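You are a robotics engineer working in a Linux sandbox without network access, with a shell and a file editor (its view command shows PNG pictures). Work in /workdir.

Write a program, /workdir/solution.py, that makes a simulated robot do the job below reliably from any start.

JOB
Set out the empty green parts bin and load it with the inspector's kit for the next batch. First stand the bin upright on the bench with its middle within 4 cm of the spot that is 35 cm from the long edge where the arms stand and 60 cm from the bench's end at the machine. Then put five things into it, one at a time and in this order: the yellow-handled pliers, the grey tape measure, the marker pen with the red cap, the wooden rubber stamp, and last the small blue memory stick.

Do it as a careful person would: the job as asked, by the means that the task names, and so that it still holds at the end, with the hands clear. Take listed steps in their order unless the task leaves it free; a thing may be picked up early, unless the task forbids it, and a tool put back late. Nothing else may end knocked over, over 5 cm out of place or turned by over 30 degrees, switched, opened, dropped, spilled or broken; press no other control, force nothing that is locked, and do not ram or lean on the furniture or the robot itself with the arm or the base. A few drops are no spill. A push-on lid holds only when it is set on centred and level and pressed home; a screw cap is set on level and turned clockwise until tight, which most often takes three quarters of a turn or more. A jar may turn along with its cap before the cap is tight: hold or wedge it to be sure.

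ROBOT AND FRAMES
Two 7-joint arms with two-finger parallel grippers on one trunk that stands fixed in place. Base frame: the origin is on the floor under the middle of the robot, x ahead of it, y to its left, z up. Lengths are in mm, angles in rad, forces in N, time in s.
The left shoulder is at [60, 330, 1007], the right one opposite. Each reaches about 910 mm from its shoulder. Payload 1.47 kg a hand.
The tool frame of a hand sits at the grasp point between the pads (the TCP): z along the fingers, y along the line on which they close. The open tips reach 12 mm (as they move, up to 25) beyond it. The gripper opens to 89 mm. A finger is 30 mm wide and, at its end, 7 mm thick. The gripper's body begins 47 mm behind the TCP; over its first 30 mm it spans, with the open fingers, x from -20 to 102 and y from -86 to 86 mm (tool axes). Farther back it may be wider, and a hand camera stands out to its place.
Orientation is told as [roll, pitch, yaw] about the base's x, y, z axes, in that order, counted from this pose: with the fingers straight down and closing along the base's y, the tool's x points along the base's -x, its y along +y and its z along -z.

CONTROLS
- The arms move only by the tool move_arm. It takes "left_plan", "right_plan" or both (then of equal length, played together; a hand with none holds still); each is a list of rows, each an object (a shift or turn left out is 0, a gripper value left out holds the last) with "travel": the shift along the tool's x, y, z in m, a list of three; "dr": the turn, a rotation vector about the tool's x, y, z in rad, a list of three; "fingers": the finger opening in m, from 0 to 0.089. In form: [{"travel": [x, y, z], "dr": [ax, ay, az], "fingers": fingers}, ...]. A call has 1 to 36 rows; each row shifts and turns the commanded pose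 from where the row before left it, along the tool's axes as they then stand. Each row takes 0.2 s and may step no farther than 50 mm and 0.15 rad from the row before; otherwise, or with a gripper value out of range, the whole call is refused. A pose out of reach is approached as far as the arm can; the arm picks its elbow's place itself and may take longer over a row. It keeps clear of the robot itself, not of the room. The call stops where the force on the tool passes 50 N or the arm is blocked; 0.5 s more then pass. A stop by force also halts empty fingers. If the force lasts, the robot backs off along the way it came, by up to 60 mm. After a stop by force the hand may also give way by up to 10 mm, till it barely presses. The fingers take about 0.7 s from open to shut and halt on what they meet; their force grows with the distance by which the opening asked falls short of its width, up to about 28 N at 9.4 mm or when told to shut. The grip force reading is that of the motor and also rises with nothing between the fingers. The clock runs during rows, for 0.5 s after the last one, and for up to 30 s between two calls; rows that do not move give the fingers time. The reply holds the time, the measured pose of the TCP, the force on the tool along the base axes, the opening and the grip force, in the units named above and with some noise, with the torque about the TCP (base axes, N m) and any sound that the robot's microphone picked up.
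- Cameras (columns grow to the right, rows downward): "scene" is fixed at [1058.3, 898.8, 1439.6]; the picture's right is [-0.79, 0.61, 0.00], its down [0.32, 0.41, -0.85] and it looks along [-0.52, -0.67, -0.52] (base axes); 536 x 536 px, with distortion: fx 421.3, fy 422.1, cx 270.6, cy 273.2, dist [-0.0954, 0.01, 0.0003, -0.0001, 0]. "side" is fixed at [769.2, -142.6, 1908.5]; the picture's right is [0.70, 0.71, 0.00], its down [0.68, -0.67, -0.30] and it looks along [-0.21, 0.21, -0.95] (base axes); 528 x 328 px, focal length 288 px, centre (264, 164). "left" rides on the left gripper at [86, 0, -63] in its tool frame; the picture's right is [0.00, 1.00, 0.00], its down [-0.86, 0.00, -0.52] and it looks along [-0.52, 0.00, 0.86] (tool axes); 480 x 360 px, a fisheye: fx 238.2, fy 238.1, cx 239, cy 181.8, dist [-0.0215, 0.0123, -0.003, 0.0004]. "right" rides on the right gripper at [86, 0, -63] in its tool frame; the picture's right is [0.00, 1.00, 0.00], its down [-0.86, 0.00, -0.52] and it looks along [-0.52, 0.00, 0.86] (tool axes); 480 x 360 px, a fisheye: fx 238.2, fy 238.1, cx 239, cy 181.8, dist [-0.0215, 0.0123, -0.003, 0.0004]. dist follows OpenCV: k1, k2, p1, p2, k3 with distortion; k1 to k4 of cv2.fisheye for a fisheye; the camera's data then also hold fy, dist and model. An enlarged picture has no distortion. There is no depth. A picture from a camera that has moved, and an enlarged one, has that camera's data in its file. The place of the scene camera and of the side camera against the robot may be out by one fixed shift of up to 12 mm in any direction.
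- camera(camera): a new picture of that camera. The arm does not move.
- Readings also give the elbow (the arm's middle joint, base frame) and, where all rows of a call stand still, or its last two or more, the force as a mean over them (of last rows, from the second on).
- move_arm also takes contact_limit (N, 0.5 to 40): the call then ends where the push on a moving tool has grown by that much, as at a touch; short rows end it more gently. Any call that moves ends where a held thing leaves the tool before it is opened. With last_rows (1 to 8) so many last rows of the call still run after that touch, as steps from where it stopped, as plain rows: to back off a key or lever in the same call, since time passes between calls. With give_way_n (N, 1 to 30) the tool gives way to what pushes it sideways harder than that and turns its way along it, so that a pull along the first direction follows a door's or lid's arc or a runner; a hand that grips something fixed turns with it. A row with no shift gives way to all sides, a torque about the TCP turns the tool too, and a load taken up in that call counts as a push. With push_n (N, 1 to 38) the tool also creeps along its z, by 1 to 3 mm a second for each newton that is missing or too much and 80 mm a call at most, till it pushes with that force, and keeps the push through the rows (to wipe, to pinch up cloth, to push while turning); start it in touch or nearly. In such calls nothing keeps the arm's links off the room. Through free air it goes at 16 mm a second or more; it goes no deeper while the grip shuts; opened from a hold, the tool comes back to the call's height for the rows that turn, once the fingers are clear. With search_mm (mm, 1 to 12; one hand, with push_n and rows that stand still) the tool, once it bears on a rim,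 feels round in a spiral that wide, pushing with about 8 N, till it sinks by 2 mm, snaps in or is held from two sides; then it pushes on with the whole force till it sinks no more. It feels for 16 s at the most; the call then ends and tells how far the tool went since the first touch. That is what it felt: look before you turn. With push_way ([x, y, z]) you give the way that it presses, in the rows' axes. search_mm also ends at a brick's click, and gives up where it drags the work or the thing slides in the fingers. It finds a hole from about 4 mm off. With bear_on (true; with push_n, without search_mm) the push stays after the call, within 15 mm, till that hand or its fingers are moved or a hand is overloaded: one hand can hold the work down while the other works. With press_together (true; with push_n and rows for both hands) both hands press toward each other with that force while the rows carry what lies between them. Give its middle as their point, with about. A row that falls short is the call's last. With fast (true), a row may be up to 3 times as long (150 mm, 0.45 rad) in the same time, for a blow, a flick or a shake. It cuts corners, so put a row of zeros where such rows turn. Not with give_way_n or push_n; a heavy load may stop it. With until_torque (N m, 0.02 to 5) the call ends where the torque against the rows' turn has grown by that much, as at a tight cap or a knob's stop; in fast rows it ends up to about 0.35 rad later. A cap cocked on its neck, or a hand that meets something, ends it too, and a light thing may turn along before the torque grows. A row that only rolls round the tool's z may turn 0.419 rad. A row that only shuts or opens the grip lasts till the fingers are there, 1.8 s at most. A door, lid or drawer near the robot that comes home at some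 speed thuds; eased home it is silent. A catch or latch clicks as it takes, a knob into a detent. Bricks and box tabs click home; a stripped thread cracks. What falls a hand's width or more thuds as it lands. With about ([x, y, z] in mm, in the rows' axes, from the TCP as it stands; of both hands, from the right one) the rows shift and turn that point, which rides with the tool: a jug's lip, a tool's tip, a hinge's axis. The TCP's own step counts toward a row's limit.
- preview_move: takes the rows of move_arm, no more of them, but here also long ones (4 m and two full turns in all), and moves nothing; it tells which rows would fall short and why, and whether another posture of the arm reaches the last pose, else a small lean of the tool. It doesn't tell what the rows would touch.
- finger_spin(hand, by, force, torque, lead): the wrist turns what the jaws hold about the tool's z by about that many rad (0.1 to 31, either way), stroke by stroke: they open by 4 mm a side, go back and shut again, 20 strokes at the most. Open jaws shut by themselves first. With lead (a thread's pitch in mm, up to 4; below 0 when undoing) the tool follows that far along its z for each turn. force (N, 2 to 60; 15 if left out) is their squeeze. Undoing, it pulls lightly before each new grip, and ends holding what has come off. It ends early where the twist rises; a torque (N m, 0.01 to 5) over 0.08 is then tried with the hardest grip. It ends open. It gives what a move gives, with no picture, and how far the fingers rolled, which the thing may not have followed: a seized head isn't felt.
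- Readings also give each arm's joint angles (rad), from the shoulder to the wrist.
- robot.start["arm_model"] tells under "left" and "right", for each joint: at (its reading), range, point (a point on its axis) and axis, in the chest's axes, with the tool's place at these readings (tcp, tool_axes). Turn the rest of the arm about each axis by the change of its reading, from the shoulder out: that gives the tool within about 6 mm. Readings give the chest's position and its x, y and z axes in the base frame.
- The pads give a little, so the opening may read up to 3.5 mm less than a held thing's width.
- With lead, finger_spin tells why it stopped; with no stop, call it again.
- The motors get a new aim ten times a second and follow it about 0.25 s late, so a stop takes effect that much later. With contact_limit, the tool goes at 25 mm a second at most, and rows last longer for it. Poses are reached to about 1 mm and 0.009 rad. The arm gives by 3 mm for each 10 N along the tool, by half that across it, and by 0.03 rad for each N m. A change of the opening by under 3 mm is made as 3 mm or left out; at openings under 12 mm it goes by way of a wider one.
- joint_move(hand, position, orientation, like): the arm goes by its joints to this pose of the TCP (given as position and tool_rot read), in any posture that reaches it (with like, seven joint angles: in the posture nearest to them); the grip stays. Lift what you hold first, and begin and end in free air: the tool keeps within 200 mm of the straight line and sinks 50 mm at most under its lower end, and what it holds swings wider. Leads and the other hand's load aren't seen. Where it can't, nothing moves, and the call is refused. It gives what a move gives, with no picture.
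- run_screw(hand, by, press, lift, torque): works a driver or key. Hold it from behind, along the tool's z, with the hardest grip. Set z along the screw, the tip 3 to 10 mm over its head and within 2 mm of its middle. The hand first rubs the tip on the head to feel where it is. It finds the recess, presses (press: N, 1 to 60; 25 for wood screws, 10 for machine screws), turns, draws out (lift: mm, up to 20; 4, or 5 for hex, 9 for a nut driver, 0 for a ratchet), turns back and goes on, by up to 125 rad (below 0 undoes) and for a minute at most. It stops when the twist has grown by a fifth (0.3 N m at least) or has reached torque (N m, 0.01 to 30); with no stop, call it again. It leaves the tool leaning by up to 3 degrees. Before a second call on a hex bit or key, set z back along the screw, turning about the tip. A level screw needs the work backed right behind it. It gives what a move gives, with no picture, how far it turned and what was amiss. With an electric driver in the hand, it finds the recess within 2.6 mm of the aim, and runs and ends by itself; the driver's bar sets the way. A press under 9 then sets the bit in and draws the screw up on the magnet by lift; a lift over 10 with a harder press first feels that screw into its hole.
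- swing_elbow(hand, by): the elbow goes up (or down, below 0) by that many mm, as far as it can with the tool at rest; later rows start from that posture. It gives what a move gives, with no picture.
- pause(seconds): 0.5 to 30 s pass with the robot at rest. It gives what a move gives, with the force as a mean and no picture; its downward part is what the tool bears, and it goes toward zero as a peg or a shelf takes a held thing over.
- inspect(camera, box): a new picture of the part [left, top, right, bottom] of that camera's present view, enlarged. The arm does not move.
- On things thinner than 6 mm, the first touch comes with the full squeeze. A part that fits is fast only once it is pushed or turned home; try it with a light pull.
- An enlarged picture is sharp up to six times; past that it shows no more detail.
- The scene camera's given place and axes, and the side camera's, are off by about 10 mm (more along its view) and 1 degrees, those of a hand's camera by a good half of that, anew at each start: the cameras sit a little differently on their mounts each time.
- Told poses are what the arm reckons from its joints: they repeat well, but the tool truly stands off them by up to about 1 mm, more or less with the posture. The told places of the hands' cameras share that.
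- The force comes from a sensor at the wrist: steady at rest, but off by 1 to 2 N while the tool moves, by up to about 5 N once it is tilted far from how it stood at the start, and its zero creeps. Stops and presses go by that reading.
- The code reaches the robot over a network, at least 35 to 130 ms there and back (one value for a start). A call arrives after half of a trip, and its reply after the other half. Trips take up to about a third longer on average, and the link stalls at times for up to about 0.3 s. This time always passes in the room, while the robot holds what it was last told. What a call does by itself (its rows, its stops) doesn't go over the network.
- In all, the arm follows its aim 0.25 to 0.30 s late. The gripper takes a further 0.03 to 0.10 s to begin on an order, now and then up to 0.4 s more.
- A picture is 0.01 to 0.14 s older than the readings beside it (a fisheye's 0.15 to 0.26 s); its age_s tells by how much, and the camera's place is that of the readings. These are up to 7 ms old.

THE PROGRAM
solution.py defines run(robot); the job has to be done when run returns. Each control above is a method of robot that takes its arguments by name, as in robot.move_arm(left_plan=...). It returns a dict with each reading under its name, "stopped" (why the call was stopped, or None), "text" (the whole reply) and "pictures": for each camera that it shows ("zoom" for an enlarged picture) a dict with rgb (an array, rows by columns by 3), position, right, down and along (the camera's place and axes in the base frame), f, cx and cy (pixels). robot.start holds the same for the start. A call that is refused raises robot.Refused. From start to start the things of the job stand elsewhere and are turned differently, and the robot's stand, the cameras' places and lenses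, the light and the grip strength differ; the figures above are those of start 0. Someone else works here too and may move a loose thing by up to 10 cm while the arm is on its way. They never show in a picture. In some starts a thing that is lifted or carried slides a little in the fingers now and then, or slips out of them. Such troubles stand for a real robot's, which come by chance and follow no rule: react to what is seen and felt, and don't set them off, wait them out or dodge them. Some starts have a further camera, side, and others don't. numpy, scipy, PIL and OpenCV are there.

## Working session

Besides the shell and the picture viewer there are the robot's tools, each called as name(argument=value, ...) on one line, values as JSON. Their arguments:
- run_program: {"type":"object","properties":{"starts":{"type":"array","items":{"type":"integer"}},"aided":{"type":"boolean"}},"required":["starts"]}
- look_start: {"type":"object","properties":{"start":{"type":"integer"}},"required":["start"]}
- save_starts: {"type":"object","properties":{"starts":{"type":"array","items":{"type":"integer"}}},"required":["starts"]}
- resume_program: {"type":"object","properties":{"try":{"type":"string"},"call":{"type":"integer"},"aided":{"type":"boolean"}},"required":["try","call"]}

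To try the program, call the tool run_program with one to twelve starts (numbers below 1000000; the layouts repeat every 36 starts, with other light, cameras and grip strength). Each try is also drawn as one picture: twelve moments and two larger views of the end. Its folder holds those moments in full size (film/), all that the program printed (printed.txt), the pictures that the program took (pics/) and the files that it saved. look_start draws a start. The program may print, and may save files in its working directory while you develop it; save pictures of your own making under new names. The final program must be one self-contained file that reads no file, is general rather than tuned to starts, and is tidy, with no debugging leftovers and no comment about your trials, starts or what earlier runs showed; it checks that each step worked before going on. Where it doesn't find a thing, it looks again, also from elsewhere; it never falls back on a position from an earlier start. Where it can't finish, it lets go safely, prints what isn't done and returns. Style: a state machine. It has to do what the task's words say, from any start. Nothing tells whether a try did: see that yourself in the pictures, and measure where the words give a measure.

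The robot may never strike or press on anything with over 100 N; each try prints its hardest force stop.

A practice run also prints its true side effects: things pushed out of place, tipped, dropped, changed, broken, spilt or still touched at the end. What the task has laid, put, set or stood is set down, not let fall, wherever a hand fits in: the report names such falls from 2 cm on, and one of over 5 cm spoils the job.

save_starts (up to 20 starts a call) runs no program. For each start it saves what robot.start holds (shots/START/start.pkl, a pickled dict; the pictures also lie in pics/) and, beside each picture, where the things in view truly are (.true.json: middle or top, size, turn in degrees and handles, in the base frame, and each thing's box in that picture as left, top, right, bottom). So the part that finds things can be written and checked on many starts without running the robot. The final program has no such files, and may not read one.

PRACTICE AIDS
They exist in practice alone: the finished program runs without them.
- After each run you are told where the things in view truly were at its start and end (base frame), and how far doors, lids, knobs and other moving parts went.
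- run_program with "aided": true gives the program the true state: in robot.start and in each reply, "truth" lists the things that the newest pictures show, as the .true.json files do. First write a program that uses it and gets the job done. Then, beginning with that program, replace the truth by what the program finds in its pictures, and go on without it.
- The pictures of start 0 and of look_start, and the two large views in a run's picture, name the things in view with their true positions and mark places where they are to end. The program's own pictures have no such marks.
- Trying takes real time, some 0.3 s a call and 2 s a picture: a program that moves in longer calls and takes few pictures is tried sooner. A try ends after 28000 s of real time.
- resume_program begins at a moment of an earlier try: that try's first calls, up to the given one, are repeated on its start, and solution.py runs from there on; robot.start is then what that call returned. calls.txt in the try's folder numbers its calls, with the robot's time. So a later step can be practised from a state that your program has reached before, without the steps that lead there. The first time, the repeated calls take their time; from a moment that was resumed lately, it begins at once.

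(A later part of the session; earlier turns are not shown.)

```bash
cd /workdir/dev; cat src/30_planner.py
```

```text
# ---------------------------------------------------------------- planning

EASY, BARRED = 9.0, 100.0  # costs up to which a pick has room to spare, and from which a thing can't be done
DETOUR = 8.0  # the cost that is worth a rest on the way
SPARE = 9.0  # margin for the errors of a forecast
RELEASE_GAP = 6.0  # opening beyond a thing's width
HOVER = 100.0


@dataclass(frozen=True)
class Seat:
    """How a thing is held and where it goes in the bin, so that the hand and the whole kit fit in."""
    facings: tuple
    slide: float
    tilt: float
    where: tuple  # x, y, askew, pitch, roll, lift in the bin
    leeway: tuple


SEATS = {
    PLIERS: Seat((0,), -3, 0.77, (18.5, 5, -0.58, 0.04, 0.49, 0), (15, 8, 0.15, 0.1, 0.1, 0)),
    TAPE: Seat((0, np.pi), -2, 0.58, (-67, -26.5, -0.7, 0, 0, 0), (15, 12, 0.3, 0.02, 0.02, 0)),
    PEN: Seat((0, np.pi), -22, 0.55, (23, 16, 0.6, 0, -0.29, 14), (25, 15, 0.4, 0.2, 0.2, 14)),
    STAMP: Seat((1.7, 4.82), 0, 0.47, (-68, 24, 1.0, 0, 0, 0), (18, 15, 0.4, 0.03, 0.03, 0)),
    STICK: Seat((0, np.pi), -5, 0.55, (2, 15, 0.55, 0, 0.1, 22), (30, 18, 0.4, 0.3, 0.3, 18)),
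}
WHOLE_BIN = [(-95, 60), (-55, 55), (-1.3, 1.3), (-0.3, 0.45), (-0.45, 0.45), (0, 45)]


@dataclass
class Carry:
    """One pick and put."""
    thing: Thing
    side: str
    grip: Grip
    hold: np.ndarray  # the thing's pose in the tool frame
    end: np.ndarray  # the thing's pose when it is let go
    cost: float
    final: bool  # False for a rest on the way

    @property
    def pick(self):
        return gripped(self.thing.pose, self.grip) @ np.linalg.inv(self.hold)

    @property
    def put(self):
        return self.end @ np.linalg.inv(self.hold)

    @property
    def into_bin(self):
        return self.final and self.thing.name != BIN

    @property
    def end_form(self):
        """The form in which the thing is left: as it was found, unless it is stood up."""
        form = self.thing.form
        return form if self.end[2, :3] @ form.rotation[2] > 0.99 else self.thing.upright


def cheapest(carries):
    return min((carry for carry in carries if carry and carry.cost < BARRED), key=lambda carry: carry.cost, default=None)


def feasible(carries):
    """The carries that can be made, or else the one that comes nearest."""
    return [carry for carry in carries if carry.cost < BARRED] or [min(carries, key=lambda carry: carry.cost)]


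def shortfall(value, least, ample):
    """The cost of a margin: none when ample, barred when under the least."""
    short = np.maximum((ample - value) / (ample - least), 0)
    return np.where(short > 1, BARRED + 10 * short, 4 * short ** 2)


def minimise(cost, bounds, rounds=12, count=80):
    """A repeatable search that samples ever closer round its best samples."""
    random = np.random.default_rng(0)
    low, high = np.array(bounds, float).T
    samples = np.vstack([(low + high) / 2, random.uniform(low, high, (4 * count, len(low)))])
    values = cost(*samples.T)
    for _ in range(rounds):
        best = np.argsort(values)[:12]
        samples, values = samples[best], values[best]
        spread = 0.6 * samples.std(0) + 0.015 * (high - low)
        fresh = samples[random.integers(len(best), size=count)] + random.normal(size=(count, len(low))) * spread
        fresh = np.clip(fresh, low, high)
        samples, values = np.vstack([samples, fresh]), np.concatenate([values, cost(*fresh.T)])
    return samples[values.argmin()], values.min()


def approach_opening(grip):
    return min(grip.width + grip.gap, FULL_OPEN)


def release_opening(grip):
    return grip.width + RELEASE_GAP


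def open_hand(grip, hold, poses):
    """The points of the hand, open round a thing at these poses."""
    return place(poses @ np.linalg.inv(hold), hand_points(approach_opening(grip)))


def gripped(resting, grip):
    """A thing's pose once the fingers have closed on it."""
    return pose(turn(Z, grip.twist) @ resting[:3, :3], resting[:3, 3])


def holds(form, grip, facing, slide, tilt):
    """A resting thing's pose in the tool frame, for a hand with this facing that leans by `tilt` along it."""
    resting = form.resting(0, 0, 0, 0)
    top = place(resting, form.points)[:, 2].max()
    facing = facing + heading(form.rotation @ np.array(grip.axis)) + np.pi / 2
    rotation = turn(Z, facing) @ FINGERS_DOWN @ turn(Y, tilt)
    sine, cosine = np.sin(tilt)[..., None], np.cos(tilt)[..., None]
    tip_height = grip.low + PAD_HALF * np.abs(sine)
    across, back = (a.ravel() for a in np.meshgrid(np.linspace(-1, 1, 17) * PAD_HALF, np.linspace(0, PAD_LENGTH, 21)))
    touching = tip_height + across * sine + back * cosine < top
    lead = ((across * cosine - back * sine) * touching).sum(-1) / touching.sum(-1)
    point = place(resting, np.array([grip.point], float))[0] * (1, 1, 0)
    tip = point + level(facing) * (slide - lead)[..., None] + Z * tip_height
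    return np.linalg.inv(pose(rotation, tip - tip_depth(grip.width) * rotation[..., 2])) @ resting


class Planner:
    """Chooses carries for one thing among the others, bar the `ignored`; `spare` adds to the hand's margins."""

    def __init__(self, world, name, spare=0.0, ignored=()):
        self.world, self.thing, self.bench, self.spare = world, world.things[name], world.bench, spare
        self.left_out = [other for each in (name, *ignored) for other in world.riding_with(each)]
        self.others = world.obstacles(self.left_out)
        self.upright = self.thing.upright

    def onward(self):
        """The carry to the goal, or else one to a rest from which that can be made."""
        arrivals = self.arrivals()
        direct = cheapest(self.direct(arrival) for arrival in arrivals)
        if direct and direct.cost < min(arrival.cost for arrival in arrivals) + DETOUR:
            return direct
        return cheapest([direct, self.to_rest(arrivals)])

    def aside(self, wanted=None):
        """A carry that rests the thing out of the way of the bin, and of the hand in a `wanted` carry."""
        arrivals = Planner(self.world.with_bin_placed(), self.thing.name).arrivals()
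        hand = hand_parts(approach_opening(wanted.grip)) if wanted else []
        return self.to_rest(arrivals, [place(wanted.pick, part) for part in hand])

    def easily_picked(self):
        return any(self.in_place(*choice).cost < EASY for choice in self.choices(self.thing.form))

    # ---- costs

    def arm_cost(self, side, tools):
        lean, spin = lean_and_spin(side, tools)
        reach = np.minimum(reach_left(side, tools), reach_left(side, raised(tools, HOVER)) + 4)
        wrist = wrist_of(side, tools)
        forearm = wrist[..., None, :] + unit(SHOULDER[side] - wrist)[..., None, :] * np.arange(0, 200, 40)[:, None]
        room = np.minimum(self.others.clearance(forearm, 100.0), wrist[..., 2] - self.bench.top) - WRIST_RADIUS
        shunned = sum(25 * np.exp(-((tools - tool)[..., :3, :] ** 2 / (0.1, 0.1, 0.1, 150)).sum((-1, -2)))
                      for tool in self.world.shunned)
        return (shortfall(reach, -1, 7) + shortfall(SPIN_LIMIT - np.abs(spin), 0, 1.3) + shortfall(room, 5, 30)
                + 0.8 * (lean ** 2).sum(-1) + shunned)

    def lean_cost(self, grip, hand):
        """The cost of a hand that leans so far that it comes near to the bench."""
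        heights, body = hand[..., 2] - self.bench.top, hand_points(approach_opening(grip))[:, 2] < -35
        return shortfall(heights[..., body].min(-1), 4, 14) + shortfall(heights.min(-1), -1, 0)

    def bench_cost(self, side, grip, hold, poses, others=None):
        """The cost of taking or leaving the thing at these poses on the bench."""
        hand = open_hand(grip, hold, poses)
        return (self.arm_cost(side, poses @ np.linalg.inv(hold)) + self.lean_cost(grip, hand)
                + shortfall((others or self.others).clearance(hand) - self.spare, 8, 20))

    def grip_cost(self, grip, hold, slide):
        """The cost of a hold as such: off the grip's middle, or with the hand too near the thing."""
        resting = self.thing.form.resting(0, 0, 0, 0)
        gap = Obstacles(self.thing.at(resting).solid).clearance(open_hand(grip, hold, gripped(resting, grip)))
        return shortfall(gap, 1, 5) + 1.5 * (slide / max(grip.slide, 1)) ** 2 + grip.risk

    def pick_cost(self, side, grip, hold, slide):
        return self.bench_cost(side, grip, hold, gripped(self.thing.pose, grip)) + self.grip_cost(grip, hold, slide)

    # ---- carries

    @staticmethod
    def choices(form):
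        """Each arm, grip and facing, with the bounds of facing, slide and tilt."""
        for side, grip, facing in product(SHOULDER, form.grips, (0, np.pi)):
            swivel = np.pi / 2 if grip.round else 0
            yield side, grip, [(facing - swivel, facing + swivel), (-grip.slide, grip.slide), (-0.9, 1.1)]

    def best_hold(self, form, side, grip, bounds, cost, end, final=False):
        """The carry to `end` in the hold within the bounds for which `cost(hold, slide)` is least."""
        best, value = minimise(lambda facing, slide, tilt: cost(holds(form, grip, facing, slide, tilt), slide), bounds, 4, 30)
        return Carry(self.thing, side, grip, holds(form, grip, *best), end, value, final)

    def in_place(self, side, grip, bounds):
        """The best way to grip the thing and leave it where it is."""
        return self.best_hold(self.thing.form, side, grip, bounds, partial(self.pick_cost, side, grip), self.thing.pose)

    def righting(self, side, grip, bounds):
        """The best hold for standing a toppled thing up, wherever that is done."""
        lying, standing = (form.resting(0, 0, 0, self.bench.top) for form in (self.thing.form, self.upright))

        def cost(hold, slide):
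            leaning = sum(self.lean_cost(grip, open_hand(grip, hold, each)) for each in (lying, standing))
            return leaning + self.grip_cost(grip, hold, slide)

        return self.best_hold(self.thing.form, side, grip, bounds, cost, standing)

    def arrivals(self):
        """The ways to set the thing down at its goal, leaving aside how it gets into the hand."""
        if self.thing.name == BIN:
            found = [self.to_spot(*choice) for choice in self.choices(self.upright)]
        else:
            seat, grip = SEATS[self.thing.name], self.upright.grips[0]
            found = [self.to_seat(grip, holds(self.upright, grip, facing, seat.slide, seat.tilt))
                     for facing in seat.facings]
        return feasible(found)

    def direct(self, arrival):
        """The arrival as a whole carry from where the thing is."""
        if self.thing.form is not self.upright:
            return None
        cost = arrival.cost + self.bench_cost(arrival.side, arrival.grip, arrival.hold, self.thing.pose)
        return replace(arrival, cost=float(cost))

    def to_spot(self, side, grip, bounds):
        target = self.world.bin_target()
        crowding = shortfall(self.others.clearance(target.points), 3, 15)

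        def cost(hold, slide):
            return self.bench_cost(side, grip, hold, target.pose) + self.grip_cost(grip, hold, slide) + crowding

        return self.best_hold(self.upright, side, grip, bounds, cost, target.pose, final=True)

    def seat_poses(self, grip, hold, x, y, askew, pitch, roll, lift):
        """The thing in the bin, lowered till it or the hand is `lift` over the floor, and its gap from there."""
        bin_ = self.world.things[BIN]
        facing = heading(self.upright.rotation @ hold[0, :3])
        rotation = turn(Z, bin_.yaw + askew) @ turn(Y, pitch) @ turn(X, roll) @ turn(Z, -facing) @ self.upright.rotation
        poses = pose(rotation, vector(x, y, 0) @ bin_.pose[:3, :3].T + bin_.centre)
        lowest = place(poses, self.upright.points)[..., 2].min(-1)
        tips = place(poses @ np.linalg.inv(hold), hand_points(release_opening(grip)))[..., 2].min(-1)
        return raised(poses, self.bench.top + BIN_WALL + lift - np.minimum(lowest, tips)), np.maximum(lowest - tips, 0)

    def to_seat(self, grip, hold):
        """The best place in the bin for the thing in this hold."""
        side, seat, bin_ = self.world.loader, SEATS[self.thing.name], self.world.things[BIN]
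        walls, contents = Obstacles(banked_walls(bin_)), self.world.obstacles(without=(self.thing.name, BIN))
        stands = self.thing.name in STANDING
        lying_height = self.upright.resting(0, 0, 0, self.bench.top + BIN_WALL)[2, 3]
        nominal, leeway = np.array(seat.where), np.array(seat.leeway)

        def cost(*where):
            pitch, roll, lift = where[3:]
            poses, gap = self.seat_poses(grip, hold, *where)
            tools = poses @ np.linalg.inv(hold)
            hand, load = place(tools, hand_points(release_opening(grip))), place(poses, self.upright.points)
            inside = (BIN_FOOT - BIN_WALL - np.abs(place(np.linalg.inv(bin_.pose), load)[..., :2])).min((-1, -2))
            fall = poses[..., 2, 3] - lying_height - lift
            return (self.arm_cost(side, tools) + shortfall(walls.clearance(hand), 0, 11) + shortfall(inside, 1, 8)
                    + shortfall(contents.clearance(hand), *((0, 10) if stands else (-4, 1)))
                    + shortfall(contents.clearance(load), *((0, 8) if stands else (-4, 0)))
                    + shortfall(-gap, -14, -3) + np.maximum(fall - 12, 0) ** 2 / 25 + lift * (0.8 if stands else 0.15)
                    + (pitch ** 2 + roll ** 2) * (100 if stands else 2)
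                    + np.hypot(where[0] - nominal[0], 2 * (where[1] - nominal[1])) / 15)

        best, value = minimise(cost, list(zip(nominal - leeway, nominal + leeway)))
        if value > 25:
            best, value = min((best, value), minimise(cost, WHOLE_BIN, 16, 200), key=lambda found: found[1])
        return Carry(self.thing, side, grip, hold, self.seat_poses(grip, hold, *best)[0], value, True)

    def to_rest(self, arrivals, reserved=()):
        """The next carry toward resting the thing upright and shut, ready for one of the arrivals."""
        form = self.thing.form
        if form.ajar:
            return cheapest(self.in_place(*choice) for choice in self.choices(form))
        carry = self.to_free_place(self.upright, arrivals, reserved)
        if carry or form is self.upright:
            return carry
        return self.to_free_place(form, feasible([self.righting(*choice) for choice in self.choices(form)]), reserved)

    def to_free_place(self, form, sequels, reserved):
        """The best carry to a free place on the bench, in this form, from which one of the sequels can follow."""
        target = self.world.bin_target().parts if self.thing.name != BIN else []
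        planned = self.world.obstacles(self.left_out, [*target, *reserved])
        (near, far), (first, last) = self.bench.rest_zone
        found = []
        for side, grip, bounds in self.choices(self.thing.form):
            if self.in_place(side, grip, bounds).cost >= BARRED:
                continue

            def cost(facing, slide, tilt, x, y, yaw):
                hold = holds(self.thing.form, grip, facing, slide, tilt)
                poses = form.resting(x, y, yaw, self.bench.top)
                load = place(poses, form.points)
                then = np.min([sequel.cost + self.bench_cost(sequel.side, sequel.grip, sequel.hold, poses, planned)
                               for sequel in sequels], 0)
                way = np.hypot(x - self.thing.centre[0], y - self.thing.centre[1])
                return (self.pick_cost(side, grip, hold, slide) + self.bench_cost(side, grip, hold, poses)
                        + shortfall(planned.clearance(load, 70.0), 15, 65) + shortfall(self.bench.room(load), 15, 45)
                        + np.minimum(then, 40 + then / 20) + way / 200)

            best, value = minimise(cost, bounds + [(near, far), (first, last), (-np.pi, np.pi)])
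            found.append(Carry(self.thing, side, grip, holds(self.thing.form, grip, *best[:3]),
                               form.resting(*best[3:], self.bench.top), value, False))
        return cheapest(found)


def banked_walls(bin_):
    """The bin's walls, the side walls made thick to the outside so that a search is led inward."""
    bank = block((-BIN_HALF[0], BIN_HALF[0]), (BIN_HALF[1] - BIN_WALL, 300), (0, BIN_HEIGHT / 2), 300.0)
    return bin_.solid + [place(bin_.pose, bank), place(bin_.pose, mirrored(bank))]


def gap_between(thing, other):
    return Obstacles(other.parts).clearance(thing.points, 200.0)


def in_the_bins_way(world, name):
    """Whether a thing lies on the bin's spot, or so near that it would be hard to pick up later."""
    later = world.with_bin_placed()
    gap = gap_between(world.things[name], later.things[BIN])
    return gap < 25 or (gap < 150 and not Planner(later, name, SPARE).easily_picked())


def make_way_for(plan, world, name):
    """The carry that `plan` gives, with less margin if need be, or else one that moves a neighbour out of its way."""
    carry = plan(Planner(world, name)) or plan(Planner(world, name, -SPARE / 2))
    gaps = {other.name: gap_between(world.things[name], other) for other in world.others(name, *world.loaded)}
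    neighbours = sorted((other for other in gaps if gaps[other] < 200), key=lambda other: (other == BIN, gaps[other]))
    for count, other in enumerate(neighbours, 1):
        wanted = not carry and plan(Planner(world, name, ignored=neighbours[:count]))
        if wanted:
            carry = Planner(world, other).aside(wanted)
    return carry


def choose_carry(world, name):
    """The next carry toward getting a thing to its goal, or None; what is in the bin's way is moved first."""
    for other in KIT:
        if name == BIN and not world.in_bin(other) and in_the_bins_way(world, other):
            carry = make_way_for(Planner.aside, world, other)
            if carry:
                return carry
    return make_way_for(Planner.onward, world, name)
```

```bash
cd /workdir/dev; cat src/10_geometry.py
```

```text
"""Stand the green parts bin on its spot and load it with the inspector's kit.

The hand cameras measure the bench and fit shape models to the things. A planner picks, for each
carry, a grip and a place that are in reach and clear, by way of a rest on the bench where one
carry can't do it. A state machine runs the carries and checks each of them.
Lengths are in mm, angles in rad, and poses are 4 x 4 matrices in the base frame.
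"""
from collections import Counter
from contextlib import suppress
from copy import copy
from dataclasses import dataclass, field, replace
from enum import Enum, auto
from functools import lru_cache, partial
from itertools import product

import cv2
import numpy as np
from scipy.ndimage import gaussian_filter1d, map_coordinates, maximum_filter1d
from scipy.spatial.transform import Rotation
from scipy.stats import theilslopes

# ---------------------------------------------------------------- the job

BIN, PLIERS, TAPE, PEN, STAMP, STICK = (
    "parts bin", "pliers", "tape measure", "marker pen", "rubber stamp", "memory stick")
KIT = (PLIERS, TAPE, PEN, STAMP, STICK)
SPOT_FROM_EDGE, SPOT_FROM_END, SPOT_TOLERANCE = 350.0, 600.0, 40.0

# ---------------------------------------------------------------- poses

X, Y, Z = np.eye(3)
FINGERS_DOWN = np.diag([1.0, -1.0, -1.0])  # tool x ahead
TOLD_ZERO = np.diag([-1.0, 1.0, -1.0])  # the tool's axes at a told orientation of zero


def unit(v):
    return v / np.linalg.norm(v, axis=-1, keepdims=True)


def wrap(angle):
    return (angle + np.pi) % (2 * np.pi) - np.pi


def turn(axis, angle):
    """Rotation matrices about an axis, for one angle or many."""
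    return Rotation.from_rotvec(np.multiply.outer(angle, axis)).as_matrix()


def vector(x, y, z):
    return np.stack(np.broadcast_arrays(x, y, z), -1).astype(float)


def pose(rotation=np.eye(3), position=np.zeros(3)):
    rotation, position = np.asarray(rotation), np.asarray(position)
    result = np.zeros(np.broadcast_shapes(rotation.shape[:-2], position.shape[:-1]) + (4, 4))
    result[..., :3, :3], result[..., :3, 3], result[..., 3, 3] = rotation, position, 1.0
    return result


def place(poses, points):
    """Points given in a body's frame, placed by one pose or many."""
    return points @ np.swapaxes(poses[..., :3, :3], -1, -2) + poses[..., None, :3, 3]


def raised(poses, height):
    return pose(position=vector(0, 0, height)) @ poses


def close(a, b, distance, angle):
    """Whether two poses are within that distance and angle of each other."""
    swing = Rotation.from_matrix(a[:3, :3].T @ b[:3, :3])
    return np.linalg.norm(a[:3, 3] - b[:3, 3]) < distance and swing.magnitude() < angle


def heading(direction):
    return np.arctan2(direction[..., 1], direction[..., 0])


def level(angle):
    """The level direction with this heading."""
    return vector(np.cos(angle), np.sin(angle), 0)


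# ---------------------------------------------------------------- shapes

def outline(corners, step=7.0, closed=True):
    """Points along the lines that join the corners."""
    corners = np.asarray(corners, float)
    ends = np.roll(corners, -1, 0) if closed else corners[1:]
    lines = [np.linspace(a, b, int(np.linalg.norm(b - a) / step) + 2) for a, b in zip(corners, ends)]
    return np.unique(np.vstack(lines).round(2), axis=0)


def loft(*rings, step=7.0):
    """Points on the edges of the solid that runs through these rings of corners."""
    lines = [outline(ring, step) for ring in rings]
    lines += [outline(line, step, closed=False) for line in zip(*rings)]
    return np.unique(np.vstack(lines), axis=0)


def rectangle(x, y, z):
    return [(x[0], y[0], z), (x[1], y[0], z), (x[1], y[1], z), (x[0], y[1], z)]


def block(x, y, z, step=7.0):
    return loft(rectangle(x, y, z[0]), rectangle(x, y, z[1]), step=step)


def ring(axis, centre, radius, count=12):
    """Corners of a circle about the x or z axis."""
    return turn(axis, np.arange(count) * 2 * np.pi / count) @ (Y * radius) + centre


def rod(*sections):
    """A round body along x; each section is (x, y, radius)."""
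    return loft(*[ring(X, (x, y, 0), radius) for x, y, radius in sections], step=12.0)


def lathed(*sections):
    """A round body along z; each section is (z, radius)."""
    return loft(*[ring(Z, (0, 0, z), radius, 16) for z, radius in sections], step=12.0)


def mirrored(points):
    return points * (1, -1, 1)


@dataclass(frozen=True)
class Grip:
    """Where the pads close on a thing, in the thing's frame."""
    point: tuple
    axis: tuple  # the line on which the fingers close
    width: float
    low: float  # height of the pads' lowest corner over the support
    slide: float  # how far the grip may shift along the thing
    gap: float = 22.0  # opening beyond the width on the way down
    round: bool = False  # any level closing line will do
    risk: float = 0.0  # the cost of choosing it
    twist: float = 0.0  # the closing fingers turn the thing by this much


@dataclass(eq=False)
class Form:
    """One way in which a thing is found on a level top: its convex parts and how it is gripped."""
    name: str
    coloured: list  # the parts in the colour that it is known by
    plain: list
    grips: tuple
    rotation: np.ndarray = field(default_factory=lambda: np.eye(3))
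    ajar: bool = False  # it has to be pinched shut before it is carried

    def __post_init__(self):
        self.points = np.vstack(self.coloured + self.plain)
        self.length = np.ptp(self.points, axis=0).max()

    def resting(self, x, y, yaw, support):
        """Its pose when it rests on a top of that height."""
        height = support - (self.points @ self.rotation[2]).min()
        return pose(turn(Z, yaw) @ self.rotation, vector(x, y, height))


# The bin's x runs from its low front to its back.
BIN_HALF, BIN_FOOT, BIN_WALL = np.array([116.5, 74.0]), np.array([113.0, 70.5]), 3.0
BIN_HEIGHT, BIN_LIP, BIN_MOUTH = 125.0, 67.0, 65.0
PLIERS_HINGE = np.array([42.0, 0.0, 0.0])


def bin_forms():
    (a, b), (foot_a, foot_b), top, wall = BIN_HALF, BIN_FOOT, BIN_HEIGHT / 2, BIN_WALL
    lip_a = foot_a + (a - foot_a) * BIN_LIP / BIN_HEIGHT

    def slab(x_foot, y_foot, x_top, y_top, z_top=top):
        return loft(rectangle(x_foot, y_foot, -top), rectangle(x_top, y_top, z_top), step=12.0)

    side = slab((-foot_a, foot_a), (foot_b - wall, foot_b), (-a, a), (b - wall, b))
    post = slab((-foot_a, wall - foot_a), (BIN_MOUTH, foot_b), (-a, wall - a), (BIN_MOUTH, b))
    back = slab((foot_a - wall, foot_a), (-foot_b, foot_b), (a - wall, a), (-b, b))
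    lip = slab((-foot_a, wall - foot_a), (-foot_b, foot_b), (-lip_a, wall - lip_a), (-foot_b, foot_b),
               BIN_LIP - top)
    floor = np.vstack([block((-foot_a, foot_a), (-y, y), (-top, wall - top), 20.0) for y in (foot_b, 42, 14)])
    grips = (Grip((0, b - 2, top), Y, wall, 92, 35), Grip((0, 2 - b, top), Y, wall, 92, 35),
             Grip((a - 2, 0, top), X, wall, 90, 12, risk=6))
    return [Form(BIN, [side, mirrored(side), post, mirrored(post), back, lip, floor], [], grips)]


def pliers_forms():
    tail = rod((-85, 20.5, 4.5), (-82, 20.5, 6.0), (-43, 20.5, 6.3))
    neck = rod((-43, 20.5, 6.3), (-13, 18, 7.0), (10, 14.5, 7.4), (17, 14, 6.3))
    shank = rod((17, 13, 5), (31, 7, 5))
    jaw = block((31, 68), (-12.5, 0), (-7.5, 7.5))
    nose = block((68, 87), (-9, 0), (-6, 6))
    by_handles, by_jaws = Grip((-10, 0, 0), Y, 50, 1.5, 9), Grip((66, 0, 0), Y, 24, 2, 3, gap=50)

    def spread(angle):
        half = [(part - PLIERS_HINGE) @ turn(Z, angle) + PLIERS_HINGE for part in (tail, neck, shank, jaw, nose)]
        both = [side for part in half for side in (part, mirrored(part))]
        return Form(PLIERS, both[:4], both[4:], (by_jaws if angle else by_handles,), ajar=angle > 0)

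    return [spread(angle) for angle in (0, 0.12, 0.18, 0.24, 0.3, 0.36)]


def tape_forms():
    arc = [(34 * np.cos(angle), 33.5 * np.sin(angle)) for angle in np.linspace(0, np.pi, 13)]
    profile = arc + [(-35.5, -30), (-33, -33.5), (33, -33.5), (35.5, -30)]
    case = loft(*[[(x, y, z) for x, z in profile] for y in (-15.5, 15.5)], step=10.0)
    by_faces = Grip((0, 0, 5), Y, 32, 38, 12)
    askew = [replace(by_faces, low=28, gap=45, risk=7, twist=twist) for twist in (0.45, -0.45)]
    return [Form(TAPE, [case], [], (by_faces, *askew, Grip((0, 0, -8), X, 71, 10, 2, risk=3))),
            Form(TAPE, [case], [], (Grip((0, 0, 0), Z, 67, 8, 3), Grip((0, 0, -5), X, 70, 8, 3)), turn(X, np.pi / 2))]


def pen_forms():
    cap = rod((20, 0, 9), (63, 0, 9), (67.5, 0, 6.5))
    end = rod((-67.5, 0, 8), (-59, 0, 8.3))
    barrel = rod((-59, 0, 8.5), (20, 0, 8.5))
    return [Form(PEN, [cap, end], [barrel], (Grip((0, 0, 0), Y, 17, 2, 30),))]


def stamp_forms():
    sole = block((-30, 30), (-14, 14), (-39, -34))
    foot = block((-31, 31), (-15, 15), (-34, -20))
    neck = lathed((-20, 7.5), (-2, 7))
    knob = lathed((-2, 7), (8, 10), (17, 14.5), (25, 16), (32, 13.5), (37, 8), (39, 2))
    parts = [foot, neck, knob]
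    on_side = (Grip((24, 0, -29), Z, 20, 6, 3), Grip((-24, 0, -29), Z, 20, 6, 3), Grip((0, 0, 22), X, 32, 3, 2))
    on_end = (Grip((0, 0, -25), Y, 30, 12, 4), Grip((0, 0, 23), Y, 32, 3, 2))
    return [Form(STAMP, parts, [sole], (Grip((0, 0, 24), Y, 32, 51, 0, round=True),)),
            Form(STAMP, parts, [sole], on_side, turn(X, np.pi / 2)),
            Form(STAMP, parts, [sole], on_end, turn(Y, np.radians(109)))]


def stick_forms():
    """Its colour doesn't tell at which end the plug is, so there is room for one at each."""
    body = block((-22.5, 22.5), (-8.7, 8.7), (-4.5, 4.5))
    plug = block((22.5, 35.5), (-6, 6), (-2.3, 2.3))
    by_ends = Grip((0, 0, 0), X, 58, 1.5, 1, gap=31, risk=3)
    return [Form(STICK, [body], [plug, -plug], (Grip((0, 0, 0), Y, 18, 1.5, 9), by_ends)),
            Form(STICK, [body], [plug, -plug], (Grip((0, 0, 0), Z, 9, 2, 9), by_ends), turn(X, np.pi / 2))]


# The first form of each thing is its usual one.
FORMS = {BIN: bin_forms(), PLIERS: pliers_forms(), TAPE: tape_forms(), PEN: pen_forms(),
         STAMP: stamp_forms(), STICK: stick_forms()}
COLOUR = {BIN: "green", PLIERS: "yellow", TAPE: "dark", PEN: "red", STAMP: "wood", STICK: "blue"}
WEIGHT = {BIN: 3.3, PLIERS: 2.1, TAPE: 2.0, PEN: 0.3, STAMP: 0.5, STICK: 0.1}  # N
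STANDING = (TAPE, STAMP)  # these topple if they are set down askew
HEAP = {PEN: 14.0, STICK: 14.0}  # how high over the bin's floor these come to lie on the pliers


@dataclass
class Thing:
    form: Form
    pose: np.ndarray

    @property
    def name(self):
        return self.form.name

    @property
    def centre(self):
        return self.pose[:3, 3]

    @property
    def yaw(self):
        return heading(self.pose[:3, :3] @ self.form.rotation[0])

    @property
    def points(self):
        return place(self.pose, self.form.points)

    @property
    def parts(self):
        return [place(self.pose, part) for part in self.form.coloured + self.form.plain]

    @property
    def solid(self):
        """The parts that a hand must keep clear of: all but the bin's floor."""
        return self.parts[:-1] if self.name == BIN else self.parts

    @property
    def upright(self):
        """The form in which it is loaded: the stick goes in as it lies."""
        return self.form if self.name == STICK else FORMS[self.name][0]

    def at(self, new_pose):
        return Thing(self.form, new_pose)

    def encloses(self, point):
        """Whether this is the bin, and the point lies over its floor."""
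        return self.name == BIN and (np.abs((point - self.centre) @ self.pose[:3, :2]) < BIN_FOOT).all()

    def matches(self, other, distance, angle):
        """Whether the other lies in the same way, within that distance and angle."""
        return self.form is other.form and close(self.pose, other.pose, distance, angle)


# ---------------------------------------------------------------- the arms

SHOULDER = {"left": np.array([60.0, 330.0, 1007.0]), "right": np.array([60.0, -330.0, 1007.0])}
WRIST_BACK, WRIST_OFFSET, WRIST_REACH, WRIST_NEAREST, WRIST_RADIUS = 247.0, 76.0, 647.0, 290.0, 55.0
SPIN_LIMIT = 2.85
FULL_OPEN, PAD_HALF, PAD_LENGTH = 89.0, 15.5, 40.0
CAMERA_PLACE, CAMERA_LEAN = np.array([86.0, 0.0, -63.0]), 0.542
PALM_EDGE = np.array([[22.0, -30.0, -47.0], [22.0, 30.0, -47.0]])


def distance_from(side, points):
    """The level distance from a shoulder."""
    return np.linalg.norm((points - SHOULDER[side])[..., :2], axis=-1)


def link_angle(opening):
    return np.arcsin((opening / 2 - 9) / 55)


def tip_depth(opening):
    """How far the finger tips reach beyond the TCP."""
    return 55 * np.cos(link_angle(opening)) - 29.6


@lru_cache(maxsize=None)
def hand_parts(opening):
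    """Convex parts of the hand in the tool frame; the first two are the pads."""
    half, tip, angle = opening / 2, tip_depth(opening), link_angle(opening)

    def knuckle(radius, lead):
        return 35 + radius * np.sin(angle + lead), -91 + radius * np.cos(angle + lead)

    def section(z, x, y):
        return [(sx * a, sy * b, z) for sx, sy, order in ((1, 1, 1), (-1, 1, -1), (-1, -1, 1), (1, -1, -1))
                for a, b in ((x, y - 12), (x - 9, y))[::order]]

    pad = block((-PAD_HALF, PAD_HALF), (half, half + 7), (tip - PAD_LENGTH, tip), 10.0)
    backing = block((-8, 8), (half + 7, half + 14), (tip - PAD_LENGTH, tip - 8), 10.0)
    side_view = [(half + 4, tip - 42), (half + 17, tip - 42), knuckle(60, 0.1), knuckle(56.5, 0.49), (45, -85), (14, -70)]
    linkage = loft(*[[(x, y, z) for y, z in side_view] for x in (-8, 8)], step=9.0)
    body = loft(section(-47, 22, 46), section(-55, 25, 52), section(-100, 31, 51), section(-147, 38, 46), step=10.0)
    flange = loft(ring(Z, (0, 0, -150), 40, 10), ring(Z, (0, 0, -290), 42, 10), step=30.0)
    camera = block((75, 109), (-12, 12), (-98, -65), 12.0)
    bracket = outline([(35, 0, -118), (80, 0, -88), (35, 0, -125)], 12.0)
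    back_box = block((-57, -34), (-16, 16), (-119, -82), 10.0)
    return [pad, mirrored(pad), backing, mirrored(backing), linkage, mirrored(linkage), body, flange,
            camera, bracket, back_box]


@lru_cache(maxsize=None)
def hand_points(opening):
    return np.vstack(hand_parts(opening))


def wrist_of(side, tools):
    """Where the wrist joint stands when the arm reaches out for these tool poses."""
    along = tools[..., :3, 2]
    back = tools[..., :3, 3] - WRIST_BACK * along
    out = back - SHOULDER[side]
    return back - WRIST_OFFSET * unit(out - along * (out * along).sum(-1, keepdims=True))


def reach_left(side, tools):
    """How far the wrist is from the end of its reach."""
    distance = np.linalg.norm(wrist_of(side, tools) - SHOULDER[side], axis=-1)
    return np.minimum(WRIST_REACH - distance, distance - WRIST_NEAREST)


def lean_and_spin(side, tools):
    """The tool's lean from straight down (a rotation vector) and its spin from 'camera outward'."""
    along = tools[..., :3, 2]
    axis = np.cross(-Z, along)
    sine = np.linalg.norm(axis, axis=-1, keepdims=True) + 1e-9
    lean = axis / sine * np.arctan2(sine, -along[..., 2:])
    upright = np.swapaxes(Rotation.from_rotvec(lean).as_matrix(), -1, -2) @ tools[..., :3, :3]
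    return lean, wrap(heading(upright[..., 0]) - heading(tools[..., :3, 3] - SHOULDER[side]))


def tool_pose(side, position, lean, spin):
    yaw = heading(position - SHOULDER[side]) + spin
    return pose(Rotation.from_rotvec(lean).as_matrix() @ turn(Z, yaw) @ FINGERS_DOWN, position)


def within_reach(side, tools):
    """The poses, drawn in toward the shoulder where they are out of reach."""
    for _ in range(4):
        out = wrist_of(side, tools) - SHOULDER[side]
        excess = np.maximum(np.linalg.norm(out, axis=-1, keepdims=True) - WRIST_REACH + 2, 0)
        tools = pose(position=-excess * unit(out * (1, 1, 0))) @ tools
    return tools


class Obstacles:
    """Things as upright prisms, so that what is clear of them can also rise straight up."""

    def __init__(self, parts):
        rows = []
        for part in parts:
            (x, y), (length, width), angle = cv2.minAreaRect(part[:, :2].astype(np.float32))
            rows.append((x, y, np.cos(np.radians(angle)), np.sin(np.radians(angle)), length / 2, width / 2, part[:, 2].max()))
        self.prisms = np.array(rows, np.float32).reshape(-1, 7)

    def clearance(self, points, far=40.0):
        """The least distance of each set of points from the prisms: below 0 inside, at most `far`."""
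        x, y, z = (np.ascontiguousarray(points[..., i], np.float32) for i in range(3))
        least = np.full(x.shape[:-1], far)
        lowest = z.reshape(-1, z.shape[-1]).min(0)
        middles, spans = self.prisms[:, :2], np.hypot(self.prisms[:, 4:5], self.prisms[:, 5:6]) + far
        near = ((middles + spans > (x.min(), y.min())) & (middles - spans < (x.max(), y.max()))).all(1)
        for cx, cy, cos, sin, length, width, top in self.prisms[near & (self.prisms[:, 6] + far > lowest.min())]:
            low = lowest < top + far
            dx, dy = x[..., low] - cx, y[..., low] - cy
            a, b, c = np.abs(dx * cos + dy * sin) - length, np.abs(dy * cos - dx * sin) - width, z[..., low] - top
            outside = np.sqrt(np.maximum(a, 0) ** 2 + np.maximum(b, 0) ** 2 + np.maximum(c, 0) ** 2)
            least = np.minimum(least, (outside + np.minimum(np.maximum(np.maximum(a, b), c), 0)).min(-1))
        return least
```

```bash
cd /workdir/dev; cat src/25_world.py src/40_arms.py src/50_eyes.py
```

```text
# ---------------------------------------------------------------- what is known of the bench

COMFORTABLE_BIN, FARTHEST_BIN = 820.0, 850.0  # from the loading arm's shoulder
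SPOT_LEEWAY = 28.0  # how much of the spot's tolerance may be spent on bringing the bin into reach
BIN_ASKEW = -0.1  # from facing the loading arm's shoulder


@dataclass
class Bench:
    top: float
    corner: np.ndarray  # where the arms' edge meets the machine's end
    yaw: float

    def to_base(self, from_edge, from_end):
        return self.corner + vector(from_edge, from_end, 0) @ turn(Z, self.yaw).T

    @property
    def spot(self):
        return self.to_base(SPOT_FROM_EDGE, SPOT_FROM_END)

    @property
    def rest_zone(self):
        """The bounds in x and y of the strip along the arms' edge where things may be rested."""
        return list(zip(self.to_base(40, 150)[:2], self.to_base(330, 900)[:2]))

    def room(self, points):
        """How far each set of points keeps from the bench's edges."""
        return ((points - self.corner) @ turn(Z, self.yaw))[..., :2].min((-1, -2))

    def holds(self, points, margin=0.0):
        return self.room(points[..., None, :]) > margin

    def in_reach(self, points):
        """Whether the points lie over the part of the bench that the arms work on."""
        nearest = np.min([distance_from(side, points) for side in SHOULDER], 0)
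        return self.holds(points) & (nearest < 1000) & (points[..., 1] < SHOULDER["left"][1] + 250)

    def support(self, name, point, others):
        """The height at which a thing comes to rest under a point: on the top, or in the bin."""
        return self.top + any(other.encloses(point) for other in others) * (BIN_WALL + HEAP.get(name, 0))

    @property
    def machine(self):
        return place(pose(turn(Z, self.yaw), self.corner), block((-600, 1200), (-500, 0), (0, 1200), 2000.0))


@dataclass
class World:
    """The bench and the things as last seen."""
    bench: Bench = None
    things: dict = field(default_factory=dict)
    loader: str = None  # the arm that loads the bin
    loaded: set = field(default_factory=set)
    doubted: set = field(default_factory=set)  # things that may no longer be where they were seen
    fallen: set = field(default_factory=set)  # things that have slipped, and not been set down since
    clutter: list = field(default_factory=list)  # outlines of what else stands on the bench
    shunned: list = field(default_factory=list)  # tool poses on the way to which the hand met something

    def in_bin(self, name):
        return name in self.loaded

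    def over_bin(self, point):
        return any(thing.encloses(point) for thing in self.things.values())

    def update(self, thing):
        """Note where a thing is; what lies in the bin goes along with it."""
        if thing.name == BIN and BIN in self.things:
            shift = thing.pose @ np.linalg.inv(self.things[BIN].pose)
            self.things.update({name: self.things[name].at(shift @ self.things[name].pose)
                                for name in self.loaded})
        elif thing.name != BIN:
            self.loaded = self.loaded | {thing.name} if self.over_bin(thing.centre) else self.loaded - {thing.name}
        self.things[thing.name] = thing

    def choose_loader(self):
        """The arm that loads the bin: one that reaches well into it, and then the one nearer to the kit."""
        def cost(side):
            too_far = max(distance_from(side, self.bench.spot) - SPOT_LEEWAY - FARTHEST_BIN, 0)
            return 200 * too_far + max(distance_from(side, self.things[name].centre) for name in KIT)

        self.loader = min(SHOULDER, key=cost)

    def bin_target(self):
        """The bin on its spot, with its low front to the loading arm."""
        yaw = heading(self.bench.spot - SHOULDER[self.loader])
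        nearer = np.clip(distance_from(self.loader, self.bench.spot) - COMFORTABLE_BIN, 0, SPOT_LEEWAY)
        x, y, _ = self.bench.spot - nearer * level(yaw)
        form = FORMS[BIN][0]
        return Thing(form, form.resting(x, y, yaw + BIN_ASKEW, self.bench.top))

    def with_bin_placed(self):
        """A copy in which the bin stands on its spot and the other things where they are."""
        later = replace(self, things=dict(self.things))
        later.update(self.bin_target())
        return later

    def riding_with(self, name):
        """A thing and what is carried along with it."""
        return [name] + [other for other in KIT if name == BIN and self.in_bin(other)]

    def others(self, *names):
        return [thing for name, thing in self.things.items() if name not in names]

    def obstacles(self, without=(), extra=()):
        parts = [part for thing in self.others(*without) for part in thing.solid]
        return Obstacles([*parts, *extra, *self.clutter, self.bench.machine])
# ---------------------------------------------------------------- moving

FREE_STEP, LOADED_STEP, CREEP_STEP, TURN_STEP, MOST_ROWS = 45.0, 30.0, 2.0, 0.13, 36
MARGIN, OVER_BENCH = 22.0, 30.0  # kept on the way from other things and from the bench
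SAG = 22.0  # how far a load may slide down in the fingers
TOUCH = 3.0  # N
INWARD = {"left": -1, "right": 1}
EASY_POSTURE = [0.0, 0.4, 0.0, 1.3, 0.0, 1.5, 0.0]


def station(side, radius, inward, height, spin=0.0, tilt=0.0):
    """A tool pose, told from the shoulder in the same way for both arms."""
    bearing = INWARD[side] * inward
    rotation = turn(Z, bearing + INWARD[side] * spin) @ FINGERS_DOWN @ turn(Y, tilt)
    return pose(rotation, SHOULDER[side] * (1, 1, 0) + radius * level(bearing) + height * Z)


PARKED = {side: station(side, 530, -0.1, 1150) for side in SHOULDER}
IN_THE_OPEN = {side: station(side, 530, 0.2, 1150) for side in SHOULDER}


def between(start, end, step):
    """Poses from after the start up to the end, none more than a row from the one before."""
    swing = Rotation.from_matrix(start[:3, :3].T @ end[:3, :3]).as_rotvec()
    shift = end[:3, 3] - start[:3, 3]
    count = int(max(np.linalg.norm(shift) / step, np.linalg.norm(swing) / TURN_STEP) - 1e-6) + 1
    share = np.arange(1, count + 1)[:, None] / count
    return list(pose(start[:3, :3] @ Rotation.from_rotvec(share * swing).as_matrix(), start[:3, 3] + share * shift))


def across(side, start, end):
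    """Tool poses from start to end, round the shoulder and with the spin kept within its limits."""
    ends = np.stack([start, end])
    lean, spin = lean_and_spin(side, ends)
    offset = ends[:, :3, 3] - SHOULDER[side]
    stops = np.column_stack([np.hypot(offset[:, 0], offset[:, 1]), heading(offset), offset[:, 2], spin, lean])
    span = stops[1] - stops[0]
    count = int(max(np.linalg.norm(offset[1] - offset[0]) / 30, abs(span[3]) / 0.11, np.linalg.norm(span[4:]) / 0.11))
    stops = np.linspace(*stops, count + 2)
    position = SHOULDER[side] + stops[:, :1] * level(stops[:, 1]) + stops[:, 2:3] * Z
    return tool_pose(side, position, stops[:, 4:], stops[:, 3])


def lifted(side, path, hand, load, obstacles, floor):
    """The path, raised where the hand or its load would come too near to the bench or to other things."""
    lowest = place(path, np.vstack([hand, load]))[..., 2].min(-1)
    lifts = np.maximum(floor + OVER_BENCH - lowest, 0)
    for _ in range(24):
        tools = within_reach(side, raised(path, lifts))
        points = np.concatenate([place(tools, hand), place(tools, load) - SAG * Z], -2)
        blocked = obstacles.clearance(points, MARGIN) < MARGIN
        if not blocked.any():
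            break
        lifts = lifts + 10 * blocked
    heights = maximum_filter1d(path[:, 2, 3] + lifts, 3)
    heights = np.minimum(np.maximum.accumulate(heights), np.maximum.accumulate(heights[::-1])[::-1])  # no dips
    return within_reach(side, raised(path, heights - path[:, 2, 3]))


def row(start, end):
    change = np.linalg.inv(start) @ end
    return {"travel": (change[:3, 3] / 1000).tolist(), "dr": Rotation.from_matrix(change[:3, :3]).as_rotvec().tolist()}


class Arm:
    def __init__(self, robot, side):
        self.robot, self.side = robot, side
        self.read(robot.start)

    def read(self, reply):
        rotation = Rotation.from_euler("xyz", reply[f"{self.side}_tool_rot"]).as_matrix() @ TOLD_ZERO
        self.tool = pose(rotation, reply[f"{self.side}_position"])
        self.width = reply[f"{self.side}_gripper_width"]
        self.joints = reply[f"{self.side}_joint angles"]
        return reply["stopped"]

    @property
    def points(self):
        return hand_points(float(np.clip(round(self.width), 0, FULL_OPEN)))

    @property
    def twisted(self):
        """Whether the upper arm has rolled so far that a joint may soon meet its limit."""
        return abs(self.joints[2]) > 1.0

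    def play(self, rows, **limits):
        return self.read(self.robot.move_arm(**{f"{self.side}_plan": rows}, **limits))

    def move(self, path, step=FREE_STEP, **limits):
        """Go through the poses. Returns why the arm stopped on the way, or None."""
        path = list(path)
        while path:
            path = [fine for a, b in zip([self.tool] + path, path) for fine in between(a, b, step)]
            part, path = path[:MOST_ROWS], path[MOST_ROWS:]
            stopped = self.play([row(a, b) for a, b in zip([self.tool] + part, part)], **limits)
            if stopped:
                return stopped
        return None

    def arrive(self, path, step=FREE_STEP):
        """Go through the poses and true up the last. Tells whether the tool got there."""
        if self.move(path, step):
            return False
        if not close(self.tool, path[-1], 1.2, 0.012):
            self.move(path[-1:], step)
        return close(self.tool, path[-1], 8, 0.05)

    def take_easy_posture(self, end):
        """Go to a pose in free air by the joints, so that each ends far from its limits."""
        orientation = Rotation.from_matrix(end[:3, :3] @ TOLD_ZERO).as_euler("xyz")
        with suppress(self.robot.Refused):
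            self.read(self.robot.joint_move(hand=self.side, position=end[:3, 3].tolist(),
                                            orientation=orientation.tolist(), like=EASY_POSTURE))

    def lower(self, end, beyond, touch):
        """Go straight down to a pose, and `beyond` it, but stop at a touch. Returns why it stopped, or None."""
        height = max(self.tool[2, 3] - end[2, 3], 0)
        approach = within_reach(self.side, raised(end, np.linspace(height, min(height, 12), 2 + int(height / 40))[1:]))
        return self.move(approach, contact_limit=touch) or self.move([raised(end, -beyond)], CREEP_STEP, contact_limit=touch)

    def rise(self, height, **limits):
        return self.move(within_reach(self.side, raised(self.tool, np.array([5, 15, height]))), LOADED_STEP, **limits)

    def open_to(self, opening):
        return self.play([{"fingers": min(opening, FULL_OPEN) / 1000}])

    def picture(self):
        """A picture of the hand's camera, taken once the arm is at rest, with the hand's pose and opening."""
        self.read(self.robot.pause(seconds=0.5))
        return self.robot.camera(camera=self.side)["pictures"][self.side], self.tool, self.width


class Arms(dict):
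    """Both arms, by their sides, and their ways over the bench."""

    def __init__(self, robot, world):
        super().__init__({side: Arm(robot, side) for side in SHOULDER})
        self.world = world

    def go(self, side, end, carry=None):
        """Take an empty hand to a pose, or a load to over it; the other arm makes room. Tells whether it got there."""
        self.park("left" if side == "right" else "right")
        if self[side].twisted and not carry and self.travel(side, IN_THE_OPEN[side]):
            self[side].take_easy_posture(IN_THE_OPEN[side])
        return self.travel(side, end, carry)

    def travel(self, side, end, carry=None):
        arm, world = self[side], self.world
        path = across(side, arm.tool, end)
        if carry:
            load, obstacles = place(carry.hold, carry.thing.form.points), world.obstacles(world.riding_with(carry.thing.name))
            return arm.arrive(lifted(side, path, arm.points, load, obstacles, world.bench.top), LOADED_STEP)
        if world.bench:
            path = lifted(side, path, arm.points, np.zeros((0, 3)), world.obstacles(), world.bench.top)
            if world.obstacles().clearance(place(end, arm.points)) > 5:
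                path = [*path, within_reach(side, end)]
        return arm.arrive(path)

    def park(self, side):
        if not close(self[side].tool, PARKED[side], 30, 0.3):
            self.travel(side, PARKED[side])
# ---------------------------------------------------------------- looking

# Stations from which the bench is seen; the first four make the survey.
LOOKOUTS = ((560, 0.0, 1060, -1.72, 0.1), (640, 0.15, 1060, 0, 0.5), (720, 0.3, 1000, 0, 0.8),
            (560, 0.33, 1060, 1.72, 0.1), (620, 0.55, 1040, 0, 0.4), (680, -0.05, 1000, 0, 0.55))
OVERHEAD = 330.0  # the camera's height over the bench for a look at one thing
SEEN, GLIMPSED = 0.6, 0.4  # the least agreement for a clear sight of a thing, and for a poor one
CLOSE_BY = 450.0
MOST_FALSE_ALARMS = 2


def overhead(side, target, top):
    """The tool pose from which the hand's camera looks down on a place."""
    radius, bearing = distance_from(side, target), heading(target - SHOULDER[side])
    rotation = turn(Z, bearing) @ FINGERS_DOWN @ turn(Y, np.interp(radius, (450, 720), (0, CAMERA_LEAN)))
    camera = SHOULDER[side] * (1, 1, 0) + max(radius, 640) * level(bearing) + (top + OVERHEAD) * Z
    return within_reach(side, pose(rotation, camera - rotation @ CAMERA_PLACE))


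def best_of(results):
    return max(results, key=lambda result: result[0], default=(0.0, None))[1]


class Eyes:
    """Keeps the world up to date by the hands' cameras."""

    def __init__(self, world, arms):
        self.world, self.arms = world, arms
        self.casts, self.mounts = {}, {}
        self.false_alarms = Counter()
        self.obscure = set()  # things of which no clear sight is to be had where they lie

    def view(self, side):
        view = View(side, *self.arms[side].picture(), self.casts[side])
        view.bound_by(self.world.bench)
        return view.remounted(self.mounts)

    def survey(self, lookouts):
        """Measure the bench, the cameras' true places and what stands on the bench. Tells whether the bench showed."""
        views = []
        for side, arm in self.arms.items():
            shots = []
            for lookout in lookouts:
                self.arms.go(side, station(side, *lookout))
                shots.append(arm.picture())
            self.casts[side] = colour_cast([shot[0] for shot in shots])
            views += [View(side, *shot, self.casts[side]) for shot in shots]
        bench = bench_at(views, bench_height(views) - 8)  # most of the detail is a little above the top
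        for _ in range(2):
            if bench:
                self.mounts, rise = calibrate(views, self.glimpse_all(views, bench, 0.25))
                views = [view.remounted(self.mounts) for view in views]
                bench = bench_at(views, bench.top + rise)
        if not bench:
            return False
        things = self.glimpse_all(views, bench, GLIMPSED)
        self.world.bench, self.world.clutter = bench, clutter(views, bench, things)
        for thing in things:
            self.world.update(thing)
        self.world.doubted = set(FORMS) - set(self.world.things)
        return True

    @staticmethod
    def glimpse_all(views, bench, least):
        for view in views:
            view.bound_by(bench)
        things = []
        for name in FORMS:
            thing = best_of(result for result in find(name, views, bench, things) if result[0] > least)
            things += [thing] if thing else []
        return things

    def recognise(self, name, view):
        """Note where a thing is, if the view shows it well enough. Returns it, or None."""
        world, believed = self.world, self.world.things.get(name)

        def seen(score, thing):
            excused = world.over_bin(thing.centre) or (name in self.obscure and doubt(thing) < 0.15)
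            return score > (GLIMPSED if excused and name != BIN else SEEN) and np.linalg.norm(thing.centre - view.eye) < CLOSE_BY

        def doubt(thing):
            return np.linalg.norm(thing.centre - believed.centre) / 1500 if believed else 0

        results = find(name, [view], world.bench, world.others(name), believed)
        thing = best_of((score - doubt(thing), thing) for score, thing in results if seen(score, thing))
        if thing:
            world.update(thing)
            world.doubted.discard(name)
        return thing

    def has_moved(self, thing, view, others):
        """Whether the view shows that a thing is no longer where it was."""
        share = Sighting(thing, view, view.hiding(thing, others)).overlap()[1]
        if share < (0.4 if thing.name == BIN else 0.75) or np.linalg.norm(thing.centre - view.eye) > CLOSE_BY:
            return False
        score, seen = fitted(thing, [view], others)
        return score < 0.3 or not seen.matches(thing, 14, 0.4)

    def look(self, side, name):
        """Look for a thing from where the hand is, and doubt the others that aren't in their places."""
        view, world = self.view(side), self.world
        thing = self.recognise(name, view)
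        if thing and world.in_bin(name):
            self.recognise(BIN, view)
        for other in world.others(name):
            if self.false_alarms[other.name] < MOST_FALSE_ALARMS and self.has_moved(other, view, world.others(other.name)):
                world.doubted.add(other.name)
        return thing

    def bin_has_moved(self, carry):
        """Look past the load at the bin."""
        load = carry.thing.at(self.arms[carry.side].tool @ carry.hold)
        others = self.world.others(BIN, load.name) + [load]
        return (self.false_alarms[BIN] < MOST_FALSE_ALARMS
                and self.has_moved(self.world.things[BIN], self.view(carry.side), others))

    def look_down(self, side, name, target):
        self.arms.go(side, overhead(side, target, self.world.bench.top))
        self.arms[side].open_to(FULL_OPEN)
        return self.look(side, name)

    def search(self, side, name):
        """Go through the lookouts, and look down on each place where a thing may be. Returns it, or None."""
        world, checked = self.world, []
        for lookout in reversed(LOOKOUTS):
            self.arms.go(side, station(side, *lookout))
            for score, glimpse in find(name, [self.view(side)], world.bench, world.others(name)):
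                if score > GLIMPSED and all(np.linalg.norm(glimpse.centre - other) > 80 for other in checked):
                    checked.append(glimpse.centre)
                    thing = self.look_down(side, name, glimpse.centre)
                    if thing:
                        return thing
        return None

    def locate(self, name, first_side):
        """Look down on the place where a thing should be, then search, then make do with a poor sight of it."""
        believed, sides = self.world.things.get(name), sorted(SHOULDER, key=lambda side: side != first_side)
        if believed:
            sides.sort(key=lambda side: max(distance_from(side, believed.centre), 900))

        def look_there():
            return believed and any(self.look_down(side, name, believed.centre) for side in sides)

        self.obscure.discard(name)
        if not look_there() and not any(self.search(side, name) for side in sides):
            self.obscure.add(name)
            look_there()
        return None if name in self.world.doubted else self.world.things[name]
```

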